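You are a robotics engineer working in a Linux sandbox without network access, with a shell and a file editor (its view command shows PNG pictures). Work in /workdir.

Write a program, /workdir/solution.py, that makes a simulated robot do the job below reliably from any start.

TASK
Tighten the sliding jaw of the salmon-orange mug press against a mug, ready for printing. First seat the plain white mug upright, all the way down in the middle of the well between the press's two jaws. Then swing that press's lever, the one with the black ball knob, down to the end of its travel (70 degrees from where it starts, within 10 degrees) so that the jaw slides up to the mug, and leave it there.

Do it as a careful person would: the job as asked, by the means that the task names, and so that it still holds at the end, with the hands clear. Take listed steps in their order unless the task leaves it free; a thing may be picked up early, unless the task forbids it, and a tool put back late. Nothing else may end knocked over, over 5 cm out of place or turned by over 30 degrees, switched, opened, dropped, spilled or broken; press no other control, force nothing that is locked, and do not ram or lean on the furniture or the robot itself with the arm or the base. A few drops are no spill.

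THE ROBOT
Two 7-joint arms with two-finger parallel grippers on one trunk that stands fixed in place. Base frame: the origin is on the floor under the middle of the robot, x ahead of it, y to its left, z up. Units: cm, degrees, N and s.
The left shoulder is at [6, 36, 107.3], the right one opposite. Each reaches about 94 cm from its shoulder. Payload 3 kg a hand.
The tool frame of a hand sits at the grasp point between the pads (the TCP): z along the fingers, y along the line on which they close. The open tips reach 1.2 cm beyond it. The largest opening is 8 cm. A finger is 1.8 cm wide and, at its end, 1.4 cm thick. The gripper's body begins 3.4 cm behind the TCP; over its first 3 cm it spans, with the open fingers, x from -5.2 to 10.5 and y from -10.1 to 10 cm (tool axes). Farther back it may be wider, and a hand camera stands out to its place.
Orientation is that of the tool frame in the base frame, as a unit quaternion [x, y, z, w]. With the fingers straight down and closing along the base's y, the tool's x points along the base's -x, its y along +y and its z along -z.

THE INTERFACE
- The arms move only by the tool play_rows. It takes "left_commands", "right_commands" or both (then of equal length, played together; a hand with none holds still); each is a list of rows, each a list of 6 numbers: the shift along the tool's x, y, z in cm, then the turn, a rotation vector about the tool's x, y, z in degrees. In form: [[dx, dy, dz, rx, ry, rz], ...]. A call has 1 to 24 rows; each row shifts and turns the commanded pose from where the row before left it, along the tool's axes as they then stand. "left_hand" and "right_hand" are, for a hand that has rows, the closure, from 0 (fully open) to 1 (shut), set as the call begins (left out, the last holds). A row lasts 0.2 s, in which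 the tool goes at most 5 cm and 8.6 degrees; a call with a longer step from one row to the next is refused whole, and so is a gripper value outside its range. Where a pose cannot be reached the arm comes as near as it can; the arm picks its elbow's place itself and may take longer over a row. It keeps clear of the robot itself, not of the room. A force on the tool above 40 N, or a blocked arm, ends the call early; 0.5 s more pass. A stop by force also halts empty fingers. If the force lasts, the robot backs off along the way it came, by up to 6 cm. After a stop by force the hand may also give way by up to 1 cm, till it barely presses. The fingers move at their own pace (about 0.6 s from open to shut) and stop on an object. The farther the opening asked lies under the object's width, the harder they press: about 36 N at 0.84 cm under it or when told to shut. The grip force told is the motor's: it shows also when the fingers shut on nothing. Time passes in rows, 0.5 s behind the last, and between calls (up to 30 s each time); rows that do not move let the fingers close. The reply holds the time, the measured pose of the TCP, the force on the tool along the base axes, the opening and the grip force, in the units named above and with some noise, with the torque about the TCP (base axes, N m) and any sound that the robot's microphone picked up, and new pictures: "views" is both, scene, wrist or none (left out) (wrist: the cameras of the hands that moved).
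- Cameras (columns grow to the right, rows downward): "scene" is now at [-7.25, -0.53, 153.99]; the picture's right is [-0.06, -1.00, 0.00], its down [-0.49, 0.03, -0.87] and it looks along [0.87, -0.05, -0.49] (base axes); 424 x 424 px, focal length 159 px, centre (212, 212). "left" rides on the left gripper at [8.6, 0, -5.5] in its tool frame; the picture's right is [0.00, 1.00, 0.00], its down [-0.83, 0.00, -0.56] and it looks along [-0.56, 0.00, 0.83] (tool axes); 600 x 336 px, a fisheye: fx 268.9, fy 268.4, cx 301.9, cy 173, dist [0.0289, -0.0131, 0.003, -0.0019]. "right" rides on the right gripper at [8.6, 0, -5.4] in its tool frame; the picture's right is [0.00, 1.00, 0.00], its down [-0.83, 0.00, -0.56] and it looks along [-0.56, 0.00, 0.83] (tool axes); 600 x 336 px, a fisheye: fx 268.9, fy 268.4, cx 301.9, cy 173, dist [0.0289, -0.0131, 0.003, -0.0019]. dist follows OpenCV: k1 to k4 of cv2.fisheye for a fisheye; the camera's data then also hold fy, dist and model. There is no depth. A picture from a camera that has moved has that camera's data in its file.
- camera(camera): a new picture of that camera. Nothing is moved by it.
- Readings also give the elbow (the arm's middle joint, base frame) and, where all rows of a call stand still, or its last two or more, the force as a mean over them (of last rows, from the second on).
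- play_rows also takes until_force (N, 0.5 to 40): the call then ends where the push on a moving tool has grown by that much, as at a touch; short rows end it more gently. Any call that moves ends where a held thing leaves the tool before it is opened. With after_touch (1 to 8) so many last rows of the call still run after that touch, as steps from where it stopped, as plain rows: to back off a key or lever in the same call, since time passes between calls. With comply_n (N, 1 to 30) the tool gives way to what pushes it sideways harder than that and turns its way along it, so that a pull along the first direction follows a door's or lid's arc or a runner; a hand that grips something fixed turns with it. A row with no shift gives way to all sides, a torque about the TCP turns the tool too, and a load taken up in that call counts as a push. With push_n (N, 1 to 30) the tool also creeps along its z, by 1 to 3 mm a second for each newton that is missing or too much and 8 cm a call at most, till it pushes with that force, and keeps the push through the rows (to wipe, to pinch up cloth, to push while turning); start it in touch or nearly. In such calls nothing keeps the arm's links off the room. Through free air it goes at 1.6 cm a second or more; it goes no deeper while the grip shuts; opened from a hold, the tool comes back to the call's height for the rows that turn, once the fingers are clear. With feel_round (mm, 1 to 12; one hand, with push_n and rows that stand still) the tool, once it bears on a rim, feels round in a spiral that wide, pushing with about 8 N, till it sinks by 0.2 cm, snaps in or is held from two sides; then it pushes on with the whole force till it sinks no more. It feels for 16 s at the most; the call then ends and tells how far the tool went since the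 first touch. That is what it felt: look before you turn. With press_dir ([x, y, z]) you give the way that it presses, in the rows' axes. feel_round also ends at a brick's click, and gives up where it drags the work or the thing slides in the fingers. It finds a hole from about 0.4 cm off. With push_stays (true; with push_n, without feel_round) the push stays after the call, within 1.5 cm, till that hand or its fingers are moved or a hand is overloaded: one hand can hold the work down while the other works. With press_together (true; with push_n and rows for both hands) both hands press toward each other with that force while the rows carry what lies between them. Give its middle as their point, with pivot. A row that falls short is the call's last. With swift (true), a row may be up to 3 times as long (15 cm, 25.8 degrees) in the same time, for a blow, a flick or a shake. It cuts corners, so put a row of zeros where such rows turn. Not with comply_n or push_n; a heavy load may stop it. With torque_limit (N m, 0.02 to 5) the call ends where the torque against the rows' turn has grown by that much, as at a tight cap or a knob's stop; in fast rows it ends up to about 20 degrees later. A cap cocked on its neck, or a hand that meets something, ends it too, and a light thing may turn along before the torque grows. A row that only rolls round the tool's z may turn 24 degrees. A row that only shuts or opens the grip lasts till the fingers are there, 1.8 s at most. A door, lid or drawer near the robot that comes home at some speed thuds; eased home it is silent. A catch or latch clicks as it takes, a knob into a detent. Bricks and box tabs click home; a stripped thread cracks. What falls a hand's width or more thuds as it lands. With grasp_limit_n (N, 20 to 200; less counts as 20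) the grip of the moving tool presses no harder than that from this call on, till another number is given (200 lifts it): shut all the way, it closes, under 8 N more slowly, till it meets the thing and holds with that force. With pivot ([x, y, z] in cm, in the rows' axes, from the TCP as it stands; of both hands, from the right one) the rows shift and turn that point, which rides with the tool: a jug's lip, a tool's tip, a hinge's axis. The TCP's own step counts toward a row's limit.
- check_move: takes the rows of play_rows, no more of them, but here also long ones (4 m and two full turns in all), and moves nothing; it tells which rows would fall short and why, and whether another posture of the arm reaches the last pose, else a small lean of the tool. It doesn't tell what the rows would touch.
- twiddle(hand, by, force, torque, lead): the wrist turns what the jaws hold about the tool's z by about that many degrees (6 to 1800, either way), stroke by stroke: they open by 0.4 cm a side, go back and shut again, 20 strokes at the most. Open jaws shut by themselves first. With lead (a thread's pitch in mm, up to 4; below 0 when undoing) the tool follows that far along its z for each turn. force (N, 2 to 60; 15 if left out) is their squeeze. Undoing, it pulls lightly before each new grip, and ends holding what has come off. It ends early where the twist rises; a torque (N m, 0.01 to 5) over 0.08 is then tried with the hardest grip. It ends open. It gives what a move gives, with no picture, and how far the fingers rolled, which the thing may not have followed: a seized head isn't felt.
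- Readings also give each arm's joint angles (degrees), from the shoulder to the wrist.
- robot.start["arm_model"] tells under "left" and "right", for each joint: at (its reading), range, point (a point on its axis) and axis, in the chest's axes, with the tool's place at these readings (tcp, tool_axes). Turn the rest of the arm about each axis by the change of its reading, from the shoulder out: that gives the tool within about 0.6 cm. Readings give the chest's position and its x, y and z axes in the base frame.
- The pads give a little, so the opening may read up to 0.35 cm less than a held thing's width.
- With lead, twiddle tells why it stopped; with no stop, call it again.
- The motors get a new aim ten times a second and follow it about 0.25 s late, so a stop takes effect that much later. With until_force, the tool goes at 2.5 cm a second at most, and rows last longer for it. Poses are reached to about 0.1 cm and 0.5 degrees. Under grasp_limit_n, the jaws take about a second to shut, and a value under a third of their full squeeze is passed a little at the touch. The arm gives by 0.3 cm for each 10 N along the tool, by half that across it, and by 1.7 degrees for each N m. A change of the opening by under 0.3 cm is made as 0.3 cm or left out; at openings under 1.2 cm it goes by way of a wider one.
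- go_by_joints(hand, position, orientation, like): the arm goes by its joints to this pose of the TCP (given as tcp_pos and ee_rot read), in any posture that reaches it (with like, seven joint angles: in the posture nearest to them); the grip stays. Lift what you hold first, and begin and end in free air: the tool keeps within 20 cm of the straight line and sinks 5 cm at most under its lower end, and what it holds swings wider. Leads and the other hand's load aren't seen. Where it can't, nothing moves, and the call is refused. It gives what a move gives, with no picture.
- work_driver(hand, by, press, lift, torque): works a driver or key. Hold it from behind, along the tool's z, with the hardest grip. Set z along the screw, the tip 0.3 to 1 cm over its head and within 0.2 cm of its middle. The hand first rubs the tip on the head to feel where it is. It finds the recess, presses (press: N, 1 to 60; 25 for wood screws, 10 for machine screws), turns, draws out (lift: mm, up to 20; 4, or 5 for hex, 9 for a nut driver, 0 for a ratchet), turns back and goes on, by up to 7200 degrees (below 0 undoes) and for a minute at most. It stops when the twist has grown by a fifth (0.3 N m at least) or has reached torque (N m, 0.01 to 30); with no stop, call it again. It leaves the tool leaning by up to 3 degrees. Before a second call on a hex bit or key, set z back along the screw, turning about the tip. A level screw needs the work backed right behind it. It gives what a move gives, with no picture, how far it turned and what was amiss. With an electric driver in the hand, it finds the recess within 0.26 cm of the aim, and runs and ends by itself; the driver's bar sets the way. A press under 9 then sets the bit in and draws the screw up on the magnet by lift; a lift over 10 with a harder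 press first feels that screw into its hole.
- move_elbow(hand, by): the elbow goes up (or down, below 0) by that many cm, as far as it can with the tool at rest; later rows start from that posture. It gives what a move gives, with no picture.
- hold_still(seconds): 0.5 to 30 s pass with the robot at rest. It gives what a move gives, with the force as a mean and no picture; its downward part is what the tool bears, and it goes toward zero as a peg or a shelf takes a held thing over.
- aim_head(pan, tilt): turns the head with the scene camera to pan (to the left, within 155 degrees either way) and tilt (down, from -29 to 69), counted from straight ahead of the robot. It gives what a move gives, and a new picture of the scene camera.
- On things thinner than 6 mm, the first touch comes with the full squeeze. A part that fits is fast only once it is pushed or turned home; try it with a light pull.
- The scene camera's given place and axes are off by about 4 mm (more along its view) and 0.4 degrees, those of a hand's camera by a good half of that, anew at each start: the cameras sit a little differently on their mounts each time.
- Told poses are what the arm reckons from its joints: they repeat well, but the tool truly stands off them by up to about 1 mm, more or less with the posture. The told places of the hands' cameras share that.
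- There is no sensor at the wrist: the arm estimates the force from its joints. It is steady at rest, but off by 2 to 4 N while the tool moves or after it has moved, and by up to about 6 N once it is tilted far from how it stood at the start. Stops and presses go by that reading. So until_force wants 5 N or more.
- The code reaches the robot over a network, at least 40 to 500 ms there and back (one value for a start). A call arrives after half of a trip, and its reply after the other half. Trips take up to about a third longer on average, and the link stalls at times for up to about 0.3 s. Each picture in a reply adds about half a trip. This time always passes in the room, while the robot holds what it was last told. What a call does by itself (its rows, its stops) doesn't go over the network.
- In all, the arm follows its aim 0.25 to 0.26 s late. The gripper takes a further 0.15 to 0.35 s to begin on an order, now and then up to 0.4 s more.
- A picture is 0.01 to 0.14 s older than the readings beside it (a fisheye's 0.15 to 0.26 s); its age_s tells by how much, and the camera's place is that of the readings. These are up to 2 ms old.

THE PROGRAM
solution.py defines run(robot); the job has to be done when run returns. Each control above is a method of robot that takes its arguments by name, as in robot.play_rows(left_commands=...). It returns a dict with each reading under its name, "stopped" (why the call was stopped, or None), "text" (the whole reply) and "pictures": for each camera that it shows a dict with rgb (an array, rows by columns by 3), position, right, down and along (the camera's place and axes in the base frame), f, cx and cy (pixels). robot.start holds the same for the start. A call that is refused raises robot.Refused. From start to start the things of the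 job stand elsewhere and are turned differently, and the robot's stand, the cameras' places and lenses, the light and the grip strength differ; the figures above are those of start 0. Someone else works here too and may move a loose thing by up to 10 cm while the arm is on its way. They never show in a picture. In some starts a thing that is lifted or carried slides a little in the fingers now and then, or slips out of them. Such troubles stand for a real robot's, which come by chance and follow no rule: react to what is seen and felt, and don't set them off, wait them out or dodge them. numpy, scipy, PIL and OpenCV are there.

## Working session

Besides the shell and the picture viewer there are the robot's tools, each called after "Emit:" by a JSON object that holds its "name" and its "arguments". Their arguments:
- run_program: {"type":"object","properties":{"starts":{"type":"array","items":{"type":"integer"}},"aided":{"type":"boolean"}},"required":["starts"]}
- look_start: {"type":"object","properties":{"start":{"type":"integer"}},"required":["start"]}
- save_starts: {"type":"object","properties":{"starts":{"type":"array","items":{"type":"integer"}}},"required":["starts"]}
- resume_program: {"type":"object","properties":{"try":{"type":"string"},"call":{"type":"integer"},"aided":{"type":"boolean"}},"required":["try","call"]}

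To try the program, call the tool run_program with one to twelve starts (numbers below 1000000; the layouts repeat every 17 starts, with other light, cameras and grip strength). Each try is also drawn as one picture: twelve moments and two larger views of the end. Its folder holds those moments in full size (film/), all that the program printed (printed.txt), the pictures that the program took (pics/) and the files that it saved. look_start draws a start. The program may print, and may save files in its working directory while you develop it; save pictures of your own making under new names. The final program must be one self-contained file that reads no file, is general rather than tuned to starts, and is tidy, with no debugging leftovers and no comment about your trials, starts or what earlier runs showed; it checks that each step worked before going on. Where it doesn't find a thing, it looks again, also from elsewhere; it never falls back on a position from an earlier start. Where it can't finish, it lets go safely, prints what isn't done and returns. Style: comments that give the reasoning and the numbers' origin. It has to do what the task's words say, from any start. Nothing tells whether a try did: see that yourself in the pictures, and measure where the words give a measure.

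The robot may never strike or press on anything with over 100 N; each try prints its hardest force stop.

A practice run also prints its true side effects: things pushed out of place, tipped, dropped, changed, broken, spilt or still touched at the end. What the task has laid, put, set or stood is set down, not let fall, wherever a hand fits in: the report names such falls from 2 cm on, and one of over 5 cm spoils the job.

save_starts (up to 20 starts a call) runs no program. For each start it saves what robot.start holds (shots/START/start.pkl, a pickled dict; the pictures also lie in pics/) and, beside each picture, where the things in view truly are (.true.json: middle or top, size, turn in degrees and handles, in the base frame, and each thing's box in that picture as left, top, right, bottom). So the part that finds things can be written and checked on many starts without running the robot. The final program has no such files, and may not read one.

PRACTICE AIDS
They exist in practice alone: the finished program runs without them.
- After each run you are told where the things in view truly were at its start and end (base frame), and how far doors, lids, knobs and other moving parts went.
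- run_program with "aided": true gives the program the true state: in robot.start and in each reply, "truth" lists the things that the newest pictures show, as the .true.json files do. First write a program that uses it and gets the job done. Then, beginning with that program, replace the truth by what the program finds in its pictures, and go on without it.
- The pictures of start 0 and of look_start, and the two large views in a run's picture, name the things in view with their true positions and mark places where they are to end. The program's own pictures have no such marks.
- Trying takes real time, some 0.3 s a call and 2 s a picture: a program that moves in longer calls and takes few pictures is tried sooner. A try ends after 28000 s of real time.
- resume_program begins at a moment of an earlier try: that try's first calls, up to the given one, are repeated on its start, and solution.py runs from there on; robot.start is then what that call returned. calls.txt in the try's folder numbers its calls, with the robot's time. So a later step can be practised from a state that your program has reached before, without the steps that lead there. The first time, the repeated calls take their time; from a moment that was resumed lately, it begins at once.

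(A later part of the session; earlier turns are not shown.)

```bash
cd /workdir && ls && wc -l dev/main.py dev/hook.py && sed -n 1,400p dev/main.py
```

```text
dev
pics
runs
shots
solution.py
start0
t0.py
t1.py
t10.py
t11.py
t12.py
t13.py
t13b.py
t14.py
t15.py
t16.py
t2.py
t3.py
t4.py
t5.py
t6.py
t7.py
t8.py
t9.py
  940 dev/main.py
   45 dev/hook.py
  985 total
"""Seat the white mug in the salmon mug press, then clamp it with the press's lever.

Things are found by painting a model of them into a picture and moving it until
the two agree. The mug is pinched by its wall, from above: it is wider than the
jaws open, and a finger on its outside fits in the gap between the press's jaws.

Units are cm, degrees and N. The press's frame has its origin on the floor below
the well, u (its x) toward the lever and v (its y) away from the front, where
the switches are.
"""
import itertools

import cv2
import numpy as np
from scipy.optimize import minimize
from scipy.spatial.transform import Rotation

# Sizes of the equipment, measured from pictures.
BENCH_Z = 88.0
WELL_Z = 94.0
JAW_TOP = 102.4
JAW_OPEN = 1.55          # the sliding jaw stands this far back while the lever is up
JAW_RATE = 2.05 / 70     # its slide for each degree of the lever
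LEVER_PIVOT = (11.0, 0.0, 96.5)
LEVER_LENGTH = 12.5      # pivot to the middle of the ball
MUG_RADIUS = 4.1
MUG_WALL = 0.4
MUG_HEIGHT = 9.5

# The task's 70 degrees, within 10. The jaw meets the mug before the lever's own stop.
LEVER_TRAVEL = 70
LEVER_LEAST = 60

# Places of the mug's foot, in the press's frame.
SPOT = (25.0, -10.0)     # mug and hand (14 cm round) can turn here, clear of the lever
LANE = (21.0, 29.0)      # between these u the handle (8 cm) passes the press either way round
GATE = (8.0, -11.0)      # from here the well is entered without passing the lever
WELL = (JAW_OPEN / 2, 0.0)
LOW_Z = BENCH_Z + 2.5    # carrying heights: both leave room for a slide in the fingers
HIGH_Z = JAW_TOP + 2.5
HOVER = 10.0             # from this far above its grip the hand sees the whole mug
LOOK_Z = 120.0           # hand's height for a survey, 10 cm over the lever's ball
SWEEP_Z = 138.0          # hand's height over unknown ground: no machine is taller

UP = np.array([0.0, 0.0, 1.0])
DOWN = np.diag([1.0, -1.0, -1.0])    # tool axes with the fingers straight down


class Setback(Exception):
    """A step failed in a way that another attempt may mend."""


class Unfinished(Exception):
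    """The job cannot be carried on."""


# ---------------------------------------------------------------- geometry

def heading(angle):
    return np.array([np.cos(np.radians(angle)), np.sin(np.radians(angle)), 0.0])


def bearing(vector):
    return np.degrees(np.arctan2(vector[1], vector[0]))


def wrap(angle):
    return (angle + 180) % 360 - 180


def turn(axis, angle):
    return Rotation.from_euler(axis, angle, degrees=True).as_matrix()


class Pose:
    """A frame: origin p, and axes in the columns of R."""

    def __init__(self, p=(0, 0, 0), R=np.eye(3)):
        self.p = np.asarray(p, float)
        self.R = R

    def __matmul__(self, other):
        return Pose(self.out(other.p), self.R @ other.R)

    def inverse(self):
        return Pose(-self.p @ self.R, self.R.T)

    def out(self, points):
        return np.asarray(points, float) @ self.R.T + self.p

    def into(self, points):
        return (np.asarray(points, float) - self.p) @ self.R

    def raised(self, by):
        return Pose(self.p + by * UP, self.R)

    @property
    def yaw(self):
        return bearing(self.R[:, 0])

    @property
    def angle(self):
        return np.degrees(Rotation.from_matrix(self.R).magnitude())


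def level(x, y, z, yaw=0.0):
    return Pose([x, y, z], turn("z", yaw))


def box(x0, x1, y0, y1, z0, z1, bevel=0.0):
    """Corners of a box with bevelled edges."""
    ends = np.array([[x0, x1], [y0, y1], [z0, z1]], float)
    insets = [bevel * np.outer(np.arange(3) != axis, [1, -1]) for axis in range(3)]
    return np.vstack([list(itertools.product(*(ends + inset))) for inset in insets])


def wireframe(x0, x1, y0, y1, z0, z1):
    """Points along a box's edges, closer together than the thinnest obstacle is wide."""
    ends = ((x0, x1), (y0, y1), (z0, z1))
    grid = itertools.product(*[np.linspace(a, b, int((b - a) / 1.6) + 2) for a, b in ends])
    return np.array([p for p in grid if sum(c in e for c, e in zip(p, ends)) >= 2])


CIRCLE = np.array([heading(a) for a in range(0, 360, 10)])
SPHERE = np.vstack([np.cos(e) * CIRCLE[::2] + np.sin(e) * UP
                    for e in np.radians(range(-80, 81, 20))])


# ---------------------------------------------------------------- models
# A model is a list of convex parts (layer, colour, points); higher layers are painted later.

WOOD, SALMON, RUBBER = (175, 142, 92), (165, 100, 72), (108, 48, 34)
BLACK, STEEL, GREY = (35, 32, 30), (105, 90, 75), (135, 130, 122)
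RED, GREEN, BLUE = (200, 60, 45), (60, 130, 60), (55, 62, 85)
WHITE, WHITE_SIDE, WHITE_INSIDE = (215, 205, 190), (172, 160, 140), (150, 142, 128)


def lever_frame(angle):
    return Pose(LEVER_PIVOT, turn("x", angle))


def lever_parts(angle):
    lever = lever_frame(angle)
    return [(3, STEEL, lever.out(box(-0.3, 0.3, -0.3, 0.3, 0.6, LEVER_LENGTH))),
            (4, BLACK, lever.out(1.6 * SPHERE + LEVER_LENGTH * UP))]


def press_parts(angle):
    """The mug press without its lever, the jaw as it stands at this lever angle."""
    jaw = JAW_OPEN - angle * JAW_RATE
    parts = [(0, RED, box(-8.6, -7.4, -11, -8, 89.6, 91)),                      # switch
             (0, GREEN, box(8, 10, -9.2, -8, 90, 92, 0.4)),                     # start button
             (1, SALMON, box(-10.85, 12.85, -8.5, 8.5, BENCH_Z, WELL_Z, 1)),    # body
             (1.5, BLACK, box(3.2, 9.1, 5, 7, WELL_Z, WELL_Z)),                 # name plate
             (2, SALMON, box(-7.3, -5.1, -3.3, 3.3, WELL_Z, 102, 0.3)),         # jaws' backs
             (2, SALMON, box(jaw + 5, jaw + 7, -2.9, 2.9, WELL_Z, 102, 0.3)),
             (2, BLACK, box(9.8, 12.2, -1.9, 1.9, WELL_Z, 96.8, 0.2))]          # lever's hub
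    # Each jaw is an arc of four facets.
    for (side, u), k in itertools.product(((-1, 0), (1, jaw)), range(-2, 2)):
        corners = itertools.product((4.5, 5.1), (k, k + 1), (WELL_Z, JAW_TOP))
        parts.append((2, RUBBER, np.array([side * r * heading(31 * j) + [u, 0, z]
                                           for r, j, z in corners])))
    return parts


PRESS = press_parts(0) + lever_parts(0)

# The blue foil press, which shares the bench: switch, base, table, ram and head.
NEIGHBOUR = [(0, RED, box(-6.5, -5.5, -14, -11, 89.6, 91)),
             (1, BLUE, box(-9, 9, -11.5, 15, BENCH_Z, 93.4, 0.8)),
             (2, GREY, box(-6, 6, -3.8, 7.6, 93.4, 95)),
             (3, BLACK, box(-3.3, 3.3, -0.3, 4.3, 100, 103)),
             (4, BLUE, box(-5.5, 5.5, 0.5, 13.5, 106, 112, 0.6))]

# The mug's frame has its origin in the middle of its foot and x toward the handle.
HANDLE_LINE = np.array([(4.1, 0, 7.9), (5.8, 0, 7.9), (7.0, 0, 6.9), (7.2, 0, 5.4),
                        (6.7, 0, 3.6), (5.5, 0, 2.7), (4.1, 0, 2.4)])
RIM = MUG_RADIUS * CIRCLE + MUG_HEIGHT * UP
MUG_HANDLE = [(0, WHITE, np.vstack([0.55 * SPHERE + a, 0.55 * SPHERE + b]))
              for a, b in zip(HANDLE_LINE, HANDLE_LINE[1:])]
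MUG_SIDE = [(1, WHITE_SIDE, np.vstack([RIM, MUG_RADIUS * CIRCLE + 0.2 * UP]))]
MUG_MOUTH = [(2, WHITE, RIM),
             (3, WHITE_INSIDE, (MUG_RADIUS - MUG_WALL) * CIRCLE + MUG_HEIGHT * UP)]
MUG = MUG_HANDLE + MUG_SIDE + MUG_MOUTH

# What the hand keeps out of: columns (x0, x1, y0, y1, top) round each press's parts.
PRESS_COLUMNS = np.array([(-10.9, 12.9, -8.6, 8.6, WELL_Z), (-7.3, 8.5, -4.4, 4.4, JAW_TOP),
                          (9.4, 12.6, -1.9, 1.9, 110.7)])
NEIGHBOUR_COLUMNS = np.array([(-9, 9, -14, 15, 94), (-6.5, 6.5, -8, 8, 96),
                              (-5.5, 5.5, -1, 14, 112.5), (-2.5, 2.5, 3, 11, 136)])

# The hand in its tool frame: the fingers 3 cm apart; the body with its camera and wrist.
FINGERS = np.vstack([wireframe(-0.9, 0.9, -2.9, 2.9, -0.9, 1.2),
                     wireframe(-1.1, 1.1, -4.1, 4.1, -3.4, -2.5)])
BODY = np.vstack([wireframe(-2.2, 2.2, -10.2, 10.2, -10.3, -3.4),
                  wireframe(-5.2, -2.2, -1.6, 1.6, -8.3, -4.1),
                  wireframe(2.2, 10.5, -1.4, 1.4, -9.3, -4.8),
                  wireframe(4, 9, -2.8, 2.8, -15.5, -11) @ turn("z", 45),
                  *[4.7 * CIRCLE[::2] - z * UP for z in (11, 13, 15, 17)]])


def finger_parts(hand, gap):
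    """The pads and their links, which hide a part of the hand camera's picture."""
    return [(0, BLACK, hand.out(box(-1.1, 1.1, side * (gap / 2 - 0.2), side * (gap / 2 + wide),
                                    z0, z1)))
            for side in (1, -1) for wide, z0, z1 in ((1.6, -1.5, 1.3), (2.6, -3.4, -1.6))]


# ---------------------------------------------------------------- vision

def project(picture, points):
    """Pixels of base-frame points, and whether the camera sees them."""
    rays = points - picture["position"]
    x, y, z = (rays @ np.asarray(picture[axis]) for axis in ("right", "down", "along"))
    off_axis = np.hypot(x, y) + 1e-9
    angle = np.minimum(np.arctan2(off_axis, z), 1.5)
    if picture.get("model") == "fisheye":
        radius = angle * np.polyval([*picture["dist"][::-1], 1], angle ** 2)
    else:
        radius = np.tan(angle)
    col = picture["cx"] + picture["f"] * radius * x / off_axis
    row = picture["cy"] + picture.get("fy", picture["f"]) * radius * y / off_axis
    height, width = picture["rgb"].shape[:2]
    # A fisheye's picture goes black at about 63 degrees (1.1 rad) off its axis.
    seen = (col > 1) & (col < width - 2) & (row > 1) & (row < height - 2) & (angle < 1.07)
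    return col.astype(np.float32), row.astype(np.float32), seen


def blur(image, sigma):
    return cv2.GaussianBlur(image, (0, 0), sigma)


def tones(rgb):
    """Redness, yellowness and brightness as logarithms, so light and colour cast only add."""
    red, green, blue = np.moveaxis(np.log(rgb.astype(np.float32) + 12), -1, 0)
    return np.dstack([red - green, green - blue, 0.5 * green])


def edges(rgb):
    """Local contrast of the tones, levelled so that faint edges count like strong ones."""
    image = tones(rgb)
    contrast = blur(image, 1.2) - blur(image, 5)
    # 0.04 lies above the contrast of camera grain and wood grain.
    return contrast / np.sqrt((contrast ** 2).sum(-1, keepdims=True) + 0.04 ** 2)


def correlation(a, b):
    a, b = a - a.mean(0), b - b.mean(0)
    return float((a * b).sum() / np.sqrt((a * a).sum() * (b * b).sum() + 1e-9))


class View:
    """A picture redrawn on a square of a plane, free of lens distortion."""

    def __init__(self, picture, plane, half, pixels, backdrop=()):
        self.plane, self.half, self.scale = plane, half, pixels / (2 * half)
        self.eye = picture["position"]
        x, y = np.meshgrid(*[np.linspace(-half, half, pixels + 1)] * 2)
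        col, row, self.seen = project(picture, plane.out(np.dstack([x, y, 0 * x])))
        self.rgb = cv2.remap(blur(picture["rgb"], 0.7), col, row, cv2.INTER_LINEAR,
                             borderMode=cv2.BORDER_REPLICATE)
        self.seen &= ~self.cover(Pose(), picture.get("fingers", []), 0)
        self.ground = np.full(self.rgb.shape, WOOD, np.uint8)
        for pose, parts in backdrop:
            self.ground = self.paint(pose, parts)

    def place(self, col, row):
        return self.plane.out([col / self.scale - self.half, row / self.scale - self.half, 0])

    def paint(self, pose, parts, ground=None):
        image = (self.ground if ground is None else ground).copy()
        eye, eye_x = self.plane.into(self.eye), pose.into(self.eye)[0]
        # Parts of one layer stand in a row along the model's x: the farthest goes first.
        for _, colour, points in sorted(parts, key=lambda p: (p[0], -abs(p[2][:, 0].mean() - eye_x))):
            rays = self.plane.into(pose.out(points)) - eye
            if rays[:, 2].max() < -1:    # wholly in front of the camera
                pixels = (eye[:2] - rays[:, :2] * eye[2] / rays[:, 2:] + self.half) * self.scale
                hull = cv2.convexHull(np.round(pixels * 16).astype(np.int32))
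                cv2.fillConvexPoly(image, hull, colour, cv2.LINE_AA, shift=4)
        return image

    def cover(self, pose, parts, margin):
        """The pixels within a margin of the model."""
        image = self.paint(pose, [(0, 255, part[2]) for part in parts],
                           np.zeros(self.seen.shape, np.uint8))
        return cv2.distanceTransform(np.uint8(image == 0), cv2.DIST_L2, 3) <= margin


def fit(picture, model, trials, backdrop=(), stiffness=0.0):
    """The parameters x at which model(x) = (pose, parts) matches best, and the correlation.

    A unit of each parameter should move the model by about 1 cm. The search sets out from
    the best of the trials, coarse and then fine; stiffness draws parameters toward zero.
    """
    trials = np.array(trials, float)
    for pixels in (120, 300):
        poses = [model(x) for x in trials]
        points = np.vstack([pose.out(part[2]) for pose, parts in poses for part in parts])
        middle = (points.min(0) + points.max(0)) / 2
        normal = picture["position"] - middle
        facing = Rotation.align_vectors([normal / np.linalg.norm(normal)], [UP])[0].as_matrix()
        half = np.linalg.norm(points - middle, axis=1).max() + 3
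        view = View(picture, Pose(middle, facing), half, pixels, backdrop)
        window = view.seen & np.any([view.cover(*pose, 10) for pose in poses], axis=0)
        if window.sum() < pixels:
            return trials[0], 0.0
        shown = edges(view.rgb)[window]

        def mismatch(x):
            return np.sum(stiffness * x * x) - correlation(shown, edges(view.paint(*model(x)))[window])

        start = min(trials, key=mismatch)
        simplex = np.vstack([start, start + np.eye(len(start)) * 2.5 / view.scale])
        best = minimize(mismatch, start, method="Nelder-Mead",
                        options={"initial_simplex": simplex, "xatol": 0.02, "fatol": 1e-3})
        trials = [best.x]
    return best.x, -best.fun


def peaks(score, apart, count):
    """Column and row of the highest local maxima."""
    score = score.copy()
    for _ in range(count):
        at = cv2.minMaxLoc(score)[3]
        cv2.circle(score, at, apart, -9.0, -1)
        yield at


def search_machine(picture, parts, colour, yaws=range(0, 360, 10)):
    """(correlation, pose) of a machine, tried wherever the picture leans toward its colour."""
    wide = View(picture, level(0, 0, WELL_Z), 125, 250)
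    own, wood = tones(np.array([[colour, WOOD]]))[0]
    tint = tones(wide.rgb) @ (own - wood)
    tint = (tint - np.median(tint[wide.seen])) * wide.seen
    found = []
    for at in peaks((blur(tint, 4) - blur(tint, 15)) * wide.seen, 10, 10):
        x, y, _ = wide.place(*at)
        view = View(picture, level(x, y, WELL_Z), 30, 120)
        shown = edges(view.rgb) * view.seen[..., None]
        for yaw in yaws:
            # Cropped by 20 pixels a side, the model can slide by 10 cm.
            painted = edges(view.paint(level(x, y, 0, yaw), parts))[20:-20, 20:-20]
            _, score, _, (col, row) = cv2.minMaxLoc(
                cv2.matchTemplate(shown, painted, cv2.TM_CCOEFF_NORMED))
            found.append((score, *view.place(col + 40, row + 40)[:2], yaw))
    score, x, y, yaw = max(found)
    return score, level(x, y, 0, yaw)


def fit_machine(picture, guess, parts):
    """(correlation, pose); the height is left free, for it shows the camera's own error."""
    def model(x):
        return guess @ level(*x[:3], 5 * x[3]), parts

    x, score = fit(picture, model, [np.zeros(4)])
    return score, model(x)[0]


def fit_standing_mug(picture, guess, backdrop, turns=(0,)):
    """(correlation, pose) of the mug near a guess, its handle tried at these turns."""
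    def model(x):
        return guess @ level(x[0], x[1], 0, 10 * x[2]), MUG

    x, score = fit(picture, model, [(0, 0, angle / 10) for angle in turns], backdrop)
    return score, model(x)[0]


def search_mug(picture, backdrop):
    """(correlation, pose) of the mug upright on the bench."""
    # On the plane of its rim the mouth is the same ring wherever the mug stands. In blue
    # light it is brighter than all beside it: the wood, either press and its own inside.
    x, y, _ = picture["position"]
    view = View(picture, level(x, y, BENCH_Z + MUG_HEIGHT), 36, 360)
    blue = np.log(view.rgb[..., 2] + np.float32(12))
    ridges = np.tanh((blue - blur(blue, 2)) / 0.04) * view.seen
    distance = np.hypot(*np.mgrid[-25:26, -25:26]) / view.scale
    ring = np.float32(np.abs(distance - MUG_RADIUS + MUG_WALL / 2) < MUG_WALL / 2)
    guesses = [Pose(view.place(*at) - MUG_HEIGHT * UP)
               for at in peaks(cv2.filter2D(ridges, -1, ring / ring.sum()), 15, 3)]
    return max((fit_standing_mug(picture, guess, backdrop, range(0, 360, 10)) for guess in guesses),
               key=lambda found: found[0])


def fit_held_mug(picture, hand, grip, backdrop):
    """(correlation, slide, swing) of the mug in the fingers, against the grip as it was taken."""
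    # The pads leave the mug free to slide along its axis and swing about the closing line.
    # The last two parameters only take up what is left of the camera's error.
    def model(x):
        mug = hand @ Pose([x[2], x[3], 0]) @ slipped(grip, x[0], 7 * x[1]).inverse()
        return mug, MUG_SIDE + MUG_MOUTH

    trials = itertools.product(np.arange(-0.5, 2.6, 0.5), np.arange(-2, 2.1, 0.5), [0], [0])
    x, score = fit(picture, model, list(trials), backdrop, np.array([0, 0, 0.1, 0.1]))
    return score, x[0], 7 * x[1]


def fit_seated_mug(picture, press, angle):
    """(gain in correlation over an empty well, pose in the press's frame) of a mug in the well."""
    parts = press_parts(angle)
    jaws = [part for part in parts if part[0] == 2]
```

```bash
cd /workdir && sed -n 400,900p dev/main.py; cat dev/hook.py
```

```text
    jaws = [part for part in parts if part[0] == 2]
    body = [(press, [part for part in parts if part[0] < 2])]

    def place(x):
        return level(WELL[0] + x[0], x[1], WELL_Z + x[2], 10 * x[3])

    def model(x):
        # The mug's side is painted under the jaws, its mouth over them.
        return press, jaws + [(0 if layer < 2 else layer + 1, colour, place(x).out(points))
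                              for layer, colour, points in MUG]

    trials = list(itertools.product((-0.8, 0), [0], (0, 1.5), (9, -9)))
    x, filled = fit(picture, model, trials, body, np.array([0.02, 0.02, 0.02, 0]))
    _, empty = fit(picture, lambda x: (press, jaws), [[0]], body)
    return filled - empty, place(x)


def fit_lever(picture, press):
    """(correlation, angle) of the lever."""
    x, score = fit(picture, lambda x: (press, lever_parts(5 * x[0])),
                   [[angle / 5] for angle in range(0, LEVER_TRAVEL + 1, 2)],
                   [(press, press_parts(LEVER_LEAST))])
    return score, 5 * x[0]


# ---------------------------------------------------------------- arm

class Arm:
    """One arm, with its hand's pose and opening as last read."""

    def __init__(self, robot, side):
        self.robot, self.side = robot, side
        model = robot.start["arm_model"][side]
        self.shoulder = np.add(robot.start["chest position"], model["point"][0])
        low, high = model["range"][6]
        self.twist_middle = np.sign(model["axis"][6][2]) * (low + high) / 2
        self.twist_range = (high - low) / 2
        self.camera_error = np.zeros(3)    # true less told place of the camera, in tool axes
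        self.read(robot.start)

    def read(self, reply):
        self.pose = Pose(reply[self.side + "_tcp_pos"],
                         Rotation.from_quat(reply[self.side + "_ee_rot"]).as_matrix())
        self.gap = reply[self.side + "_finger_gap"]
        self.stopped = reply.get("stopped")

    def twist(self, hand):
        """The last joint's angle from the middle of its range, with the fingers about downward."""
        return wrap(hand.yaw - 180 - bearing(hand.p - self.shoulder) - self.twist_middle)

    def spare_reach(self, hand):
        """How much farther the arm could stretch."""
        # From the arm's model: the wrist lies 20.7 cm behind the TCP and 8.8 cm off the
        # tool's axis, and comes at most 71.9 cm from the shoulder.
        axis = hand.R[:, 2]
        flange = hand.p - 20.7 * axis - self.shoulder
        along = flange @ axis
        return 71.9 - np.hypot(np.linalg.norm(flange - along * axis) - 8.8, along)

    def within_reach(self, hand):
        """The pose, drawn level toward the shoulder until the arm gets there with ease."""
        inward = -heading(bearing(hand.p - self.shoulder))
        poses = [Pose(hand.p + by * inward, hand.R) for by in np.arange(0, 30, 0.5)]
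        return next((pose for pose in poses if self.spare_reach(pose) > 1.5), poses[-1])

    def rows(self, start, end, step, about):
        """Rows that take the tool's point `about` along a straight line."""
        # The turn about the vertical goes the way round that the last joint allows.
        swing = (self.twist(end) - self.twist(start)
                 + wrap(bearing(end.p - self.shoulder) - bearing(start.p - self.shoulder)))
        lean = Rotation.from_matrix((turn("z", swing) @ start.R).T @ end.R).as_rotvec()
        a, b = start.out(about), end.out(about)
        # 7 degrees a row stays under the limit of 8.6.
        count = int(max(np.linalg.norm(b - a) / step,
                        (abs(swing) + np.degrees(np.linalg.norm(lean))) / 7)) + 1
        rows, last = [], start
        for t in np.arange(1, count + 1) / count:
            axes = turn("z", swing * t) @ start.R @ Rotation.from_rotvec(lean * t).as_matrix()
            pose = Pose(a + (b - a) * t - axes @ about, axes)
            change = last.inverse() @ pose
            rows.append([*change.p.tolist(),
                         *Rotation.from_matrix(change.R).as_rotvec(degrees=True).tolist()])
            last = pose
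        return rows

    def play(self, rows, **options):
        self.read(self.robot.play_rows(**{self.side + "_commands": rows}, **options))

    def go(self, *poses, step=4.0, about=np.zeros(3), **options):
        """Move through the poses, `step` cm a row; tells whether the hand got to the last."""
        rows = [row for start, end in zip((self.pose, *poses), poses)
                for row in self.rows(start, end, step, about)]
        for first in range(0, len(rows), 24):
            self.play(rows[first:first + 24], **options)
            if self.stopped:
                return False
        error = self.pose.inverse() @ poses[-1]
        return np.linalg.norm(error.p) < 0.8 and error.angle < 3

    def move(self, *poses, **options):
        """As go, for a move that has to arrive."""
        if not self.go(*poses, **options):
            raise Setback(self.stopped or "the arm fell short of its aim")

    def set_gap(self, gap):
        # 1.2 s and the call's closing 0.5 s cover the gripper's delay and travel.
        self.play([[0.0] * 6] * 6, **{self.side + "_hand": 1 - gap / 8})

    def look(self):
        # A picture is up to 0.26 s older than its readings, so the hand rests first.
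        self.read(self.robot.hold_still(seconds=0.5))
        picture = self.robot.camera(camera=self.side)["pictures"][self.side]
        return {**picture, "position": picture["position"] + self.pose.R @ self.camera_error,
                "fingers": finger_parts(self.pose, self.gap)}


# ---------------------------------------------------------------- choice of grip

def pinch(azimuth, side, lean):
    """The hand in the mug's frame, on its wall; the rim stays 1.3 cm short of the hand's body."""
    depth = 2.1 - abs(lean) / 40
    return Pose((MUG_RADIUS - MUG_WALL / 2) * heading(azimuth) + (MUG_HEIGHT - depth) * UP,
                turn("z", azimuth - 90 * side) @ DOWN @ turn("y", lean))


def slipped(grip, slide, swing):
    """The grip after the mug has slid down its axis and swung about the closing line."""
    return Pose([0, 0, slide]) @ grip @ Pose(R=turn("y", -swing))


def penalty(margin):
    """Nothing for a margin of 1 or more, rising below that, and infinite when it is used up."""
    return np.where(margin < 0.15, np.inf, np.maximum(0, 1 - margin) ** 2)


def way_to_spot(mug):
    """Places that lead from the mug, sideways out of any corner, to the turning spot."""
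    u, v, _ = mug.p
    return [(u, v), (np.clip(u, *LANE), v), SPOT]


class Planner:
    """Chooses the pinch. All poses are in the press's frame.

    In the well both the handle and the outer finger must lie in a gap between the jaws.
    Where no such pinch can be taken, the mug is first turned and set down on the spot.
    """

    STYLES = list(itertools.product((1, -1), (0, 12, -12, 24, -24)))    # side and lean
    AZIMUTHS = np.arange(0, 360, 5)

    def __init__(self, arm, press, obstacles):
        self.arm, self.press, self.obstacles = arm, press, obstacles
        self.at_spot = self.table([SPOT], BENCH_Z, HOVER, np.vstack([BODY, FINGERS]))
        # The finger clears the jaws within 21 degrees of a line that leans 9 toward the open jaw.
        off_gap = np.abs(np.abs(wrap(self.AZIMUTHS)) - 81)
        self.at_well = (self.table([WELL], WELL_Z, HIGH_Z - WELL_Z, BODY)
                        + self.table([GATE], HIGH_Z, 0, BODY) / 2 + penalty((21 - off_gap) / 12))

    def strain(self, hand):
        """Cost of a pose near the arm's full stretch, its last joint's stop or its shoulder."""
        arm, hand = self.arm, self.press @ hand
        wrist = hand.out([0, 0, -20.7]) - arm.shoulder
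        return penalty(np.array([arm.spare_reach(hand) / 1.5,
                                 (arm.twist_range - abs(arm.twist(hand))) / 25,
                                 (np.hypot(*wrist[:2]) - 20) / 10])).sum()

    def crowding(self, points):
        """Cost of points within 2 cm of an obstacle."""
        gaps = []
        for pose, columns in self.obstacles:
            x, y, z = pose.into(points).T[:, :, None]
            x0, x1, y0, y1, top = columns.T
            beside = np.hypot(x - np.clip(x, x0, x1), y - np.clip(y, y0, y1))
            gaps.append(np.maximum(beside, z - top).min())
        return 2 * penalty(min(gaps) / 2)

    def table(self, way, z, rise, points):
        """Cost by style and azimuth of a pinch at the way's start, and of following it."""
        places = np.vstack([np.linspace(a, b, 5) for a, b in zip(way, way[1:])] or way)
        shifts = np.c_[np.unique(places, axis=0) - way[0], np.zeros(len(np.unique(places, axis=0)))]
        cost = np.zeros((len(self.STYLES), len(self.AZIMUTHS)))
        for i, j in np.ndindex(cost.shape):
            side, lean = self.STYLES[i]
            hand = level(*way[0], z) @ pinch(self.AZIMUTHS[j], side, lean)
            # A leaning pinch holds the mug less firmly against swinging.
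            cost[i, j] = abs(lean) / 200 + max(
                self.strain(Pose(hand.p + shift + rise * UP, hand.R)) for shift in shifts[[0, -1]])
            if np.isfinite(cost[i, j]):
                cost[i, j] += self.crowding(np.vstack(hand.out(points) + shifts[:, None]))
        return cost

    def beside_handle(self, handle):
        # Finger and handle touch at 25 degrees apart.
        return penalty((np.abs(wrap(self.AZIMUTHS - handle)) - 25) / 20)

    def to_well(self, at_mug, handle):
        """(cost, style, azimuth at the mug, azimuth in the well) of the best single carry."""
        turned = handle + self.AZIMUTHS[None, :] - self.AZIMUTHS[:, None]
        # The handle clears the jaws within 19 degrees of the gap's middle.
        off_gap = np.abs(np.abs(wrap(turned)) - 90)
        cost = ((at_mug + self.beside_handle(handle))[:, :, None] + self.at_well[:, None, :]
                + np.where(off_gap > 10, np.inf, (off_gap / 20) ** 2))
        i, j, k = np.unravel_index(cost.argmin(), cost.shape)
        return cost[i, j, k], self.STYLES[i], self.AZIMUTHS[j], self.AZIMUTHS[k]

    def plan(self, mug):
        """(grip, the mug's yaw after turning it, whether this grip goes on to the well)."""
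        handle = mug.yaw
        at_mug = self.table(way_to_spot(mug), BENCH_Z, HOVER, np.vstack([BODY, FINGERS]))
        plans = [(*self.to_well(at_mug, handle), True)]
        for steps, by in list(enumerate(self.AZIMUTHS))[::2]:
            cost = at_mug + self.beside_handle(handle) + np.roll(self.at_spot, -steps, axis=1)
            i, j = np.unravel_index(cost.argmin(), cost.shape)
            # A second grip is worth about as much as a third of one margin left.
            total = (cost[i, j] + self.to_well(self.at_spot, handle + by)[0]
                     + 0.45 + abs(wrap(by)) / 2000)
            plans.append((total, self.STYLES[i], self.AZIMUTHS[j], self.AZIMUTHS[j] + by, False))
        cost, style, before, after, direct = min(plans, key=lambda plan: plan[0])
        if not np.isfinite(cost):
            raise Unfinished("the hand has no room or reach for the mug")
        return pinch(before - handle, *style), handle + after - before, direct


# ---------------------------------------------------------------- the job

class Job:
    """The steps. Poses of the mug and the hand are in the press's frame, unless said."""

    def __init__(self, robot):
        self.robot = robot
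        self.arms = [Arm(robot, "left"), Arm(robot, "right")]
        self.arm = self.press = self.planner = None
        self.backdrop = []
        self.grip = None    # the hand in the mug's frame, while the mug is held

    @property
    def hand(self):
        return self.press.inverse() @ self.arm.pose

    @property
    def held_mug(self):
        return self.hand @ self.grip.inverse()

    def move(self, *poses, **options):
        self.arm.move(*[self.press @ pose for pose in poses], **options)

    def overhead(self, u, v, yaw=-90):
        """Base-frame pose for looking down at a place; at yaw -90 the camera is to the front."""
        return self.arm.within_reach(self.press @ level(u, v, LOOK_Z, yaw) @ Pose(R=DOWN))

    def look_from(self, pose):
        """Rise, go over to the base-frame pose and take a picture."""
        arm = self.arm
        if arm.pose.p[2] < pose.p[2] - 1:
            arm.move(arm.within_reach(arm.pose.raised(pose.p[2] - arm.pose.p[2])))
        arm.move(pose)
        return arm.look()

    # -- finding things

    def search_pictures(self):
        """Pictures to look for the press in: those at hand, then a sweep of each arm."""
        yield self.robot.start["pictures"].values()
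        gaze = self.robot.start["pictures"]["scene"]["along"]
        for arm in sorted(self.arms, key=lambda arm: -arm.shoulder[1] * gaze[1]):
            angles = np.sign(arm.shoulder[1]) * np.arange(0, 136, 45)
            stations = [level(*(arm.shoulder + 35 * heading(angle))[:2], SWEEP_Z, angle + 180)
                        @ Pose(R=DOWN) for angle in angles]
            for station in stations:
                arm.move(station)
                yield arm.look(), self.robot.camera(camera="scene")["pictures"]["scene"]
            arm.move(*stations[::-1])

    def find_press(self):
        for pictures in self.search_pictures():
            score, self.press = max((search_machine(picture, PRESS, SALMON) for picture in pictures),
                                    key=lambda found: found[0])
            if score > 0.45:
                break
        else:
            raise Unfinished("the mug press is nowhere to be seen")
        # The work lies at the lever's end of the press; the other hand gets out of the way.
        work = self.press.out([*LEVER_PIVOT[:2], 0]) / 2 + self.press.out([*SPOT, 0]) / 2
        self.arm, idle = sorted(self.arms, key=lambda arm: np.linalg.norm(arm.shoulder - work))
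        idle.move(level(*(idle.shoulder + [32, 0, 25]), 180) @ Pose(R=DOWN))

    def measure_press(self):
        """Fit the press from two opposite sides, which shows and cancels the camera's error."""
        arm = self.arm
        pairs = [[self.overhead(1, 0, yaw), self.overhead(1, 0, yaw + 180)]
                 for yaw in sorted(range(-180, 0, 10), key=lambda yaw: abs(yaw + 90))]
        pair = next(pair for pair in pairs
                    if all(abs(arm.twist(pose)) < arm.twist_range - 10 for pose in pair))
        for _ in range(3):
            scores, fits, axes = [], [], []
            for pose in pair[::-1]:
                picture = self.look_from(pose)
                score, press = fit_machine(picture, search_machine(picture, PRESS, SALMON)[1], PRESS)
                scores.append(score)
                fits.append(press)
                axes.append(arm.pose.R)
            middle = (fits[0].p + fits[1].p) / 2 * [1, 1, 0]
            error = np.mean([(middle - press.p) @ R for press, R in zip(fits, axes)], axis=0)
            # The mount is off by some 0.3 cm; five times that means a false fit.
            if min(scores) > 0.4 and np.linalg.norm(error) < 1.5:
                self.press = level(*middle, bearing(fits[0].R[:, 0] + fits[1].R[:, 0]))
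                arm.camera_error = arm.camera_error + error
                return
            pair = [pose.raised(-2) for pose in pair]
        raise Unfinished("the press could not be measured")

    def survey(self):
        """Look for the neighbouring press, and plan round it."""
        self.backdrop = [(self.press, PRESS)]
        obstacles = [(Pose(), PRESS_COLUMNS)]
        for v in (-4, 4):
            picture = self.look_from(self.overhead(LANE[0], v))
            guess = search_machine(picture, NEIGHBOUR, BLUE, self.press.yaw + np.arange(-30, 31, 10))[1]
            score, neighbour = fit_machine(picture, guess, NEIGHBOUR)
            if score > 0.3:
                neighbour = neighbour.raised(-neighbour.p[2])
                self.backdrop.append((neighbour, NEIGHBOUR))
                obstacles.append((self.press.inverse() @ neighbour, NEIGHBOUR_COLUMNS))
                break
        self.planner = Planner(self.arm, self.press, obstacles)

    def mug_from(self, u, v):
        """The mug as seen from over this place, or None."""
        score, mug = search_mug(self.look_from(self.overhead(u, v - 4)), self.backdrop)
        return self.press.inverse() @ mug if score > 0.4 else None

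    def find_mug(self, v):
        """Look along the lane, first at this v, and then over the press and beyond it."""
        for u, v in [(LANE[0], v), (LANE[0], -10), (LANE[0], 10), (0, 0), (-15, 0)]:
            mug = self.mug_from(u, v)
            if mug is not None and abs(mug.p[1] - v) > 5:
                # Off the middle of the picture the handle may be cut off or hidden.
                mug = self.mug_from(u, mug.p[1])
            if mug is not None:
                return mug
        raise Unfinished("no mug is to be seen standing upright on the bench")

    # -- handling the mug

    def carry(self, *poses, **options):
        """Move the held mug through the poses; tells whether it got to the last."""
        arrived = self.arm.go(*[self.press @ pose @ self.grip for pose in poses],
                              about=self.grip.inverse().p, **options)
        # The wall holds the fingers about 0.4 cm apart.
        if self.arm.gap < 0.15:
            self.grip = None
            raise Setback("the mug slipped out of the fingers")
        return arrived

    def bring(self, *poses, **options):
        """As carry, for a move that has to arrive."""
        if not self.carry(*poses, **options):
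            raise Setback(self.arm.stopped or "the mug fell short of its aim")

    def pick(self, mug, grip):
        """Take the mug; returns where it stood."""
        arm = self.arm
        way = [(level(u, v, BENCH_Z + HOVER, mug.yaw) @ grip) for u, v in way_to_spot(mug)[::-1]]
        # The hand turns over the spot, where it has room, and comes along the planned way.
        above_spot = Pose([*way[0].p[:2], self.hand.p[2]], self.hand.R)
        arm.move(arm.within_reach(self.press @ above_spot))
        self.move(Pose(self.hand.p, way[0].R), *way, **{arm.side + "_hand": 1 - 3 / 8})
        score, seen = fit_standing_mug(arm.look(), self.press @ mug, self.backdrop)
        seen = self.press.into(seen.p)
        if score < 0.3 or np.linalg.norm(seen - mug.p) > 1:
            raise Setback("the mug is no longer where it was")
        mug = Pose(seen, mug.R)
        self.move((mug @ grip).raised(5), mug @ grip, step=1.5, until_force=10)
        arm.set_gap(0)
        if not 0.15 < arm.gap < 1:
            raise Setback("the fingers did not close on the mug's wall")
        self.grip = grip
        return mug

    def check_grip(self, grip):
        """See how the mug hangs now; returns its slide and swing since it was taken."""
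        score, slide, swing = fit_held_mug(self.arm.look(), self.arm.pose, grip, self.backdrop)
        if score < 0.25:
            raise Setback("the mug cannot be made out in the fingers")
        self.grip = slipped(grip, slide, swing)
        return slide, swing

    def lower(self, u, v, floor):
        """Lower the mug until it is felt to stand; tells whether that is on the floor."""
        yaw = self.held_mug.yaw
        if self.held_mug.p[2] > floor + 3:
            self.carry(level(*self.held_mug.p[:2], floor + 2.5, yaw), step=1, until_force=8)
        for _ in range(2):    # a first stop may be the force reading's drift
            height = self.held_mug.p[2]
            self.carry(level(u, v, height, yaw), level(u, v, floor - 1.2, yaw),
                       step=0.25, until_force=6)
            if self.held_mug.p[2] < floor + 1.2:
                return True
        return False

    def release(self):
        """Open just enough to stay inside the gap between the jaws, and draw the fingers out."""
        self.arm.set_gap(2)
        self.grip = None
        self.move(self.hand.raised(HOVER - 1), step=2)

    def insert(self, grip, yaw):
        """From the turning spot to the floor of the well."""
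        self.bring(level(*SPOT, HIGH_Z, yaw), level(*GATE, HIGH_Z, yaw), step=2)
        for _ in range(2):
            self.bring(level(*WELL, HIGH_Z, yaw), step=2, until_force=10)
            self.check_grip(grip)
            hand = level(*WELL, WELL_Z, yaw) @ self.grip
            if not np.isfinite(self.planner.crowding(hand.out(BODY))):
                raise Setback("the mug hangs too far askew for the well")
            self.bring(level(*WELL, HIGH_Z - 1, yaw), step=1, until_force=10)
            # It is set down halfway between the middle of the open jaws and that of the well.
            if self.lower(WELL[0] / 2, 0, WELL_Z):
                return
        raise Setback("the mug does not go down between the jaws")

    def put_down(self):
        """Stand the held mug on the bench: where it is if that is low, else on the spot."""
        mug = self.held_mug
        if mug.p[2] > LOW_Z + 1:
            way = [mug.p[:2], *([GATE] if mug.p[0] < GATE[0] else []), SPOT]
            self.carry(level(*way[0], HIGH_Z + 1, mug.yaw), step=1)
            self.bring(*[level(*place, HIGH_Z + 1, mug.yaw) for place in way[1:]], step=2,
                       until_force=12)
        if not self.lower(*self.held_mug.p[:2], BENCH_Z):
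            raise Setback("the mug does not come down on the bench")
        self.release()

    def empty_hand(self):
        """After a setback: leave the mug standing, if it is still held, and free the fingers."""
        for _ in range(3):
            try:
                return self.put_down() if self.grip else self.release()
            except Setback as why:
                print("While freeing the hand:", why)
        raise Unfinished("the hand could not be freed")

    def is_seated(self, lever=0):
        gain, mug = fit_seated_mug(self.look_from(self.overhead(0, -3)), self.press, lever)
        # With its rim at this height between the jaws, the mug stands upright on the floor.
        return gain > 0 and np.hypot(*(mug.p[:2] - WELL)) < 1.5 and abs(mug.p[2] - WELL_Z) < 1

    def seat_mug(self):
        v = 0
        for _ in range(8):
            mug = self.find_mug(v)
            grip, yaw, direct = self.planner.plan(mug)
            try:
                mug = self.pick(mug, grip)
                self.bring(Pose([*mug.p[:2], LOW_Z], mug.R), step=0.7)
                self.bring(*[level(u, v, LOW_Z, mug.yaw) for u, v in way_to_spot(mug)],
                           level(*SPOT, LOW_Z, yaw), step=1.5)
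                slide, swing = self.check_grip(grip)
                # A mug that has slid or swung is taken afresh before it is carried high.
                if direct and slide < 0.7 and abs(swing) < 5:
                    self.insert(grip, yaw)
                    self.release()
                else:
                    self.put_down()
            except Setback as why:
                print("Setback:", why)
                self.empty_hand()
            u, v, _ = self.hand.p
            if u < GATE[0] + MUG_RADIUS and self.is_seated():
                return
        raise Unfinished("the mug could not be brought into the well")

    # -- the lever

    def lever_angle(self):
        score, angle = fit_lever(self.look_from(self.overhead(LEVER_PIVOT[0], -12)), self.press)
        if score < 0.3:
            raise Setback("the lever cannot be made out")
        return angle

    def swing_lever(self, angle):
        """Take the ball at this angle and swing it down until it goes no farther."""
        arm = self.arm

        def on_ball(at):
            return Pose(lever_frame(at).out(LEVER_LENGTH * UP), axes)

        # The fingers close along the lever's axis, so the ball can turn between them.
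        for lean in (0, 10, 20, 30):
            axes = turn("z", -90) @ DOWN @ turn("y", -lean)
            ready = on_ball(angle) @ Pose([0, 0, -5])
            if arm.spare_reach(self.press @ ready) > 1.5:
                break
        self.move(ready, **{arm.side + "_hand": 0.2})
        self.move(on_ball(angle), step=1.5, until_force=10)
        arm.set_gap(0)
        if not 2.6 < arm.gap < 3.6:    # the ball is 3.2 cm thick
            raise Setback("the fingers did not close on the lever's ball")
        # It is at its end when one more push, aimed past the stop, gains nothing.
        for _ in range(5):

import pickle as _pk, time as _tm
_L={'shots':[],'T':{},'job':None}
def _mug():
    m=_L['T'].get('blank mug'); j=_L['job']
    if not m or j.press is None: return ''
    c=j.press.into(np.array(m['centre'])-1.85*heading(m['yaw']))
    return ' |true %.2f %.2f z%.1f h%d t%d'%(c[0],c[1],m['foot_top_z'][0],wrap(m['yaw']-j.press.yaw),m['tilt'])
_init=Job.__init__
def _i(self,r): _init(self,r); _L['job']=self
Job.__init__=_i
def _look(self):
    self.read(self.robot.hold_still(seconds=0.5))
    r=self.robot.camera(camera=self.side); picture=r["pictures"][self.side]
    if 'truth' in r: _L['T']={t['name']:t for t in r['truth']}
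    out={**picture, "position": picture["position"] + self.pose.R @ self.camera_error,"fingers": finger_parts(self.pose, self.gap)}
    j=_L['job']
    _L['shots'].append(dict(pic=out,p=self.pose.p,R=self.pose.R,gap=self.gap,truth=r.get('truth',[]),press=None if j.press is None else (j.press.p,j.press.yaw),calls=[]))
    return out
Arm.look=_look
def _wrap(name,fmt):
    f=globals()[name]
    def g(*a,**k):
        r=f(*a,**k)
        if _L['shots']: _L['shots'][-1]['calls'].append(name)
        s=fmt(r)
        if s and _V: print(' ',len(_L['shots']),name[4:] if name[:3]=='fit' else name,s)
        return r
    globals()[name]=g
def _p(P):
    d=_L['job'].press.inverse()@P; return '%.2f %.2f h%d'%(*d.p[:2],d.yaw)
_V=True
np.set_printoptions(suppress=True)
_wrap('search_mug',lambda r:'c%.2f %s'%(r[0],_p(r[1]))+_mug())
_wrap('fit_held_mug',lambda r:'c%.2f s%.2f w%.1f gap%.2f'%(*r,_L['job'].arm.gap)+_mug())
_wrap('fit_seated_mug',lambda r:'c%.2f %s h%d'%(r[0],r[1].p.round(2),r[1].yaw)+_mug())
_wrap('fit_lever',lambda r:'c%.2f %.1f'%r)
_wrap('fit_machine',lambda r:'c%.2f %s %.1f'%(r[0],r[1].p.round(2),r[1].yaw) if r[0]<.4 else '')
_mp=Job.measure_press
def _m(self): _mp(self); print('  press',self.press.p[:2].round(2),round(self.press.yaw,1),'cam',self.arm.camera_error.round(2),self.arm.side)
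Job.measure_press=_m
_run=run
def run(robot):
    try: _run(robot)
    finally: _pk.dump(_L['shots'],open('log.pkl','wb'))
```

```bash
cd /workdir && sed -n 898,945p dev/main.py; ls runs
```

```text
            raise Setback("the fingers did not close on the lever's ball")
        # It is at its end when one more push, aimed past the stop, gains nothing.
        for _ in range(5):
            before = angle
            arc = np.r_[np.arange(angle + 4, 52, 4), np.arange(max(angle, 51) + 1, LEVER_TRAVEL + 6)]
            arm.go(*[self.press @ on_ball(at) for at in arc], until_force=15)
            _, v, z = self.hand.p - LEVER_PIVOT
            angle = min(bearing([z, -v]), LEVER_TRAVEL)
            if angle < before + 1:
                break

    def clamp(self):
        angle = 0
        for _ in range(3):
            try:
                self.swing_lever(angle)
            except Setback as why:
                print("Setback:", why)
            self.arm.set_gap(6.5)
            self.move(self.hand.raised(5))
            angle = self.lever_angle()
            # The picture tells the angle to about 1 degree.
            if angle > LEVER_LEAST - 1:
                return angle
        raise Unfinished(f"the lever stops at {angle:.0f} degrees")


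def run(robot):
    job = Job(robot)
    undone = "the mug is not seated and the lever is not swung"
    try:
        job.find_press()
        job.measure_press()
        job.survey()
        job.seat_mug()
        undone = "the mug is seated, but the jaw is not tight"
        angle = job.clamp()
        undone = "the lever is down, but the mug is not seen seated in the well"
        if not job.is_seated(angle):
            raise Unfinished("it has moved")
        print(f"Done: the mug is seated and clamped, the lever down by {angle:.0f} degrees.")
    except (Setback, Unfinished, robot.Refused) as why:
        print(f"Not done: {undone} ({why}).")
002_start13
003_start16
004_start6
005_start2
006_start2
006_start3
007_start2
008_start2
009_start6
010_start0
010_start13
010_start14
010_start3
010_start4
010_start8
012_start18
012_start19
012_start22
012_start23
012_start24
012_start26
012_start27
012_start28
013_start19
013_start30
014_start34
014_start37
014_start38
014_start42
014_start46
014_start48
014_start49
014_start50
```

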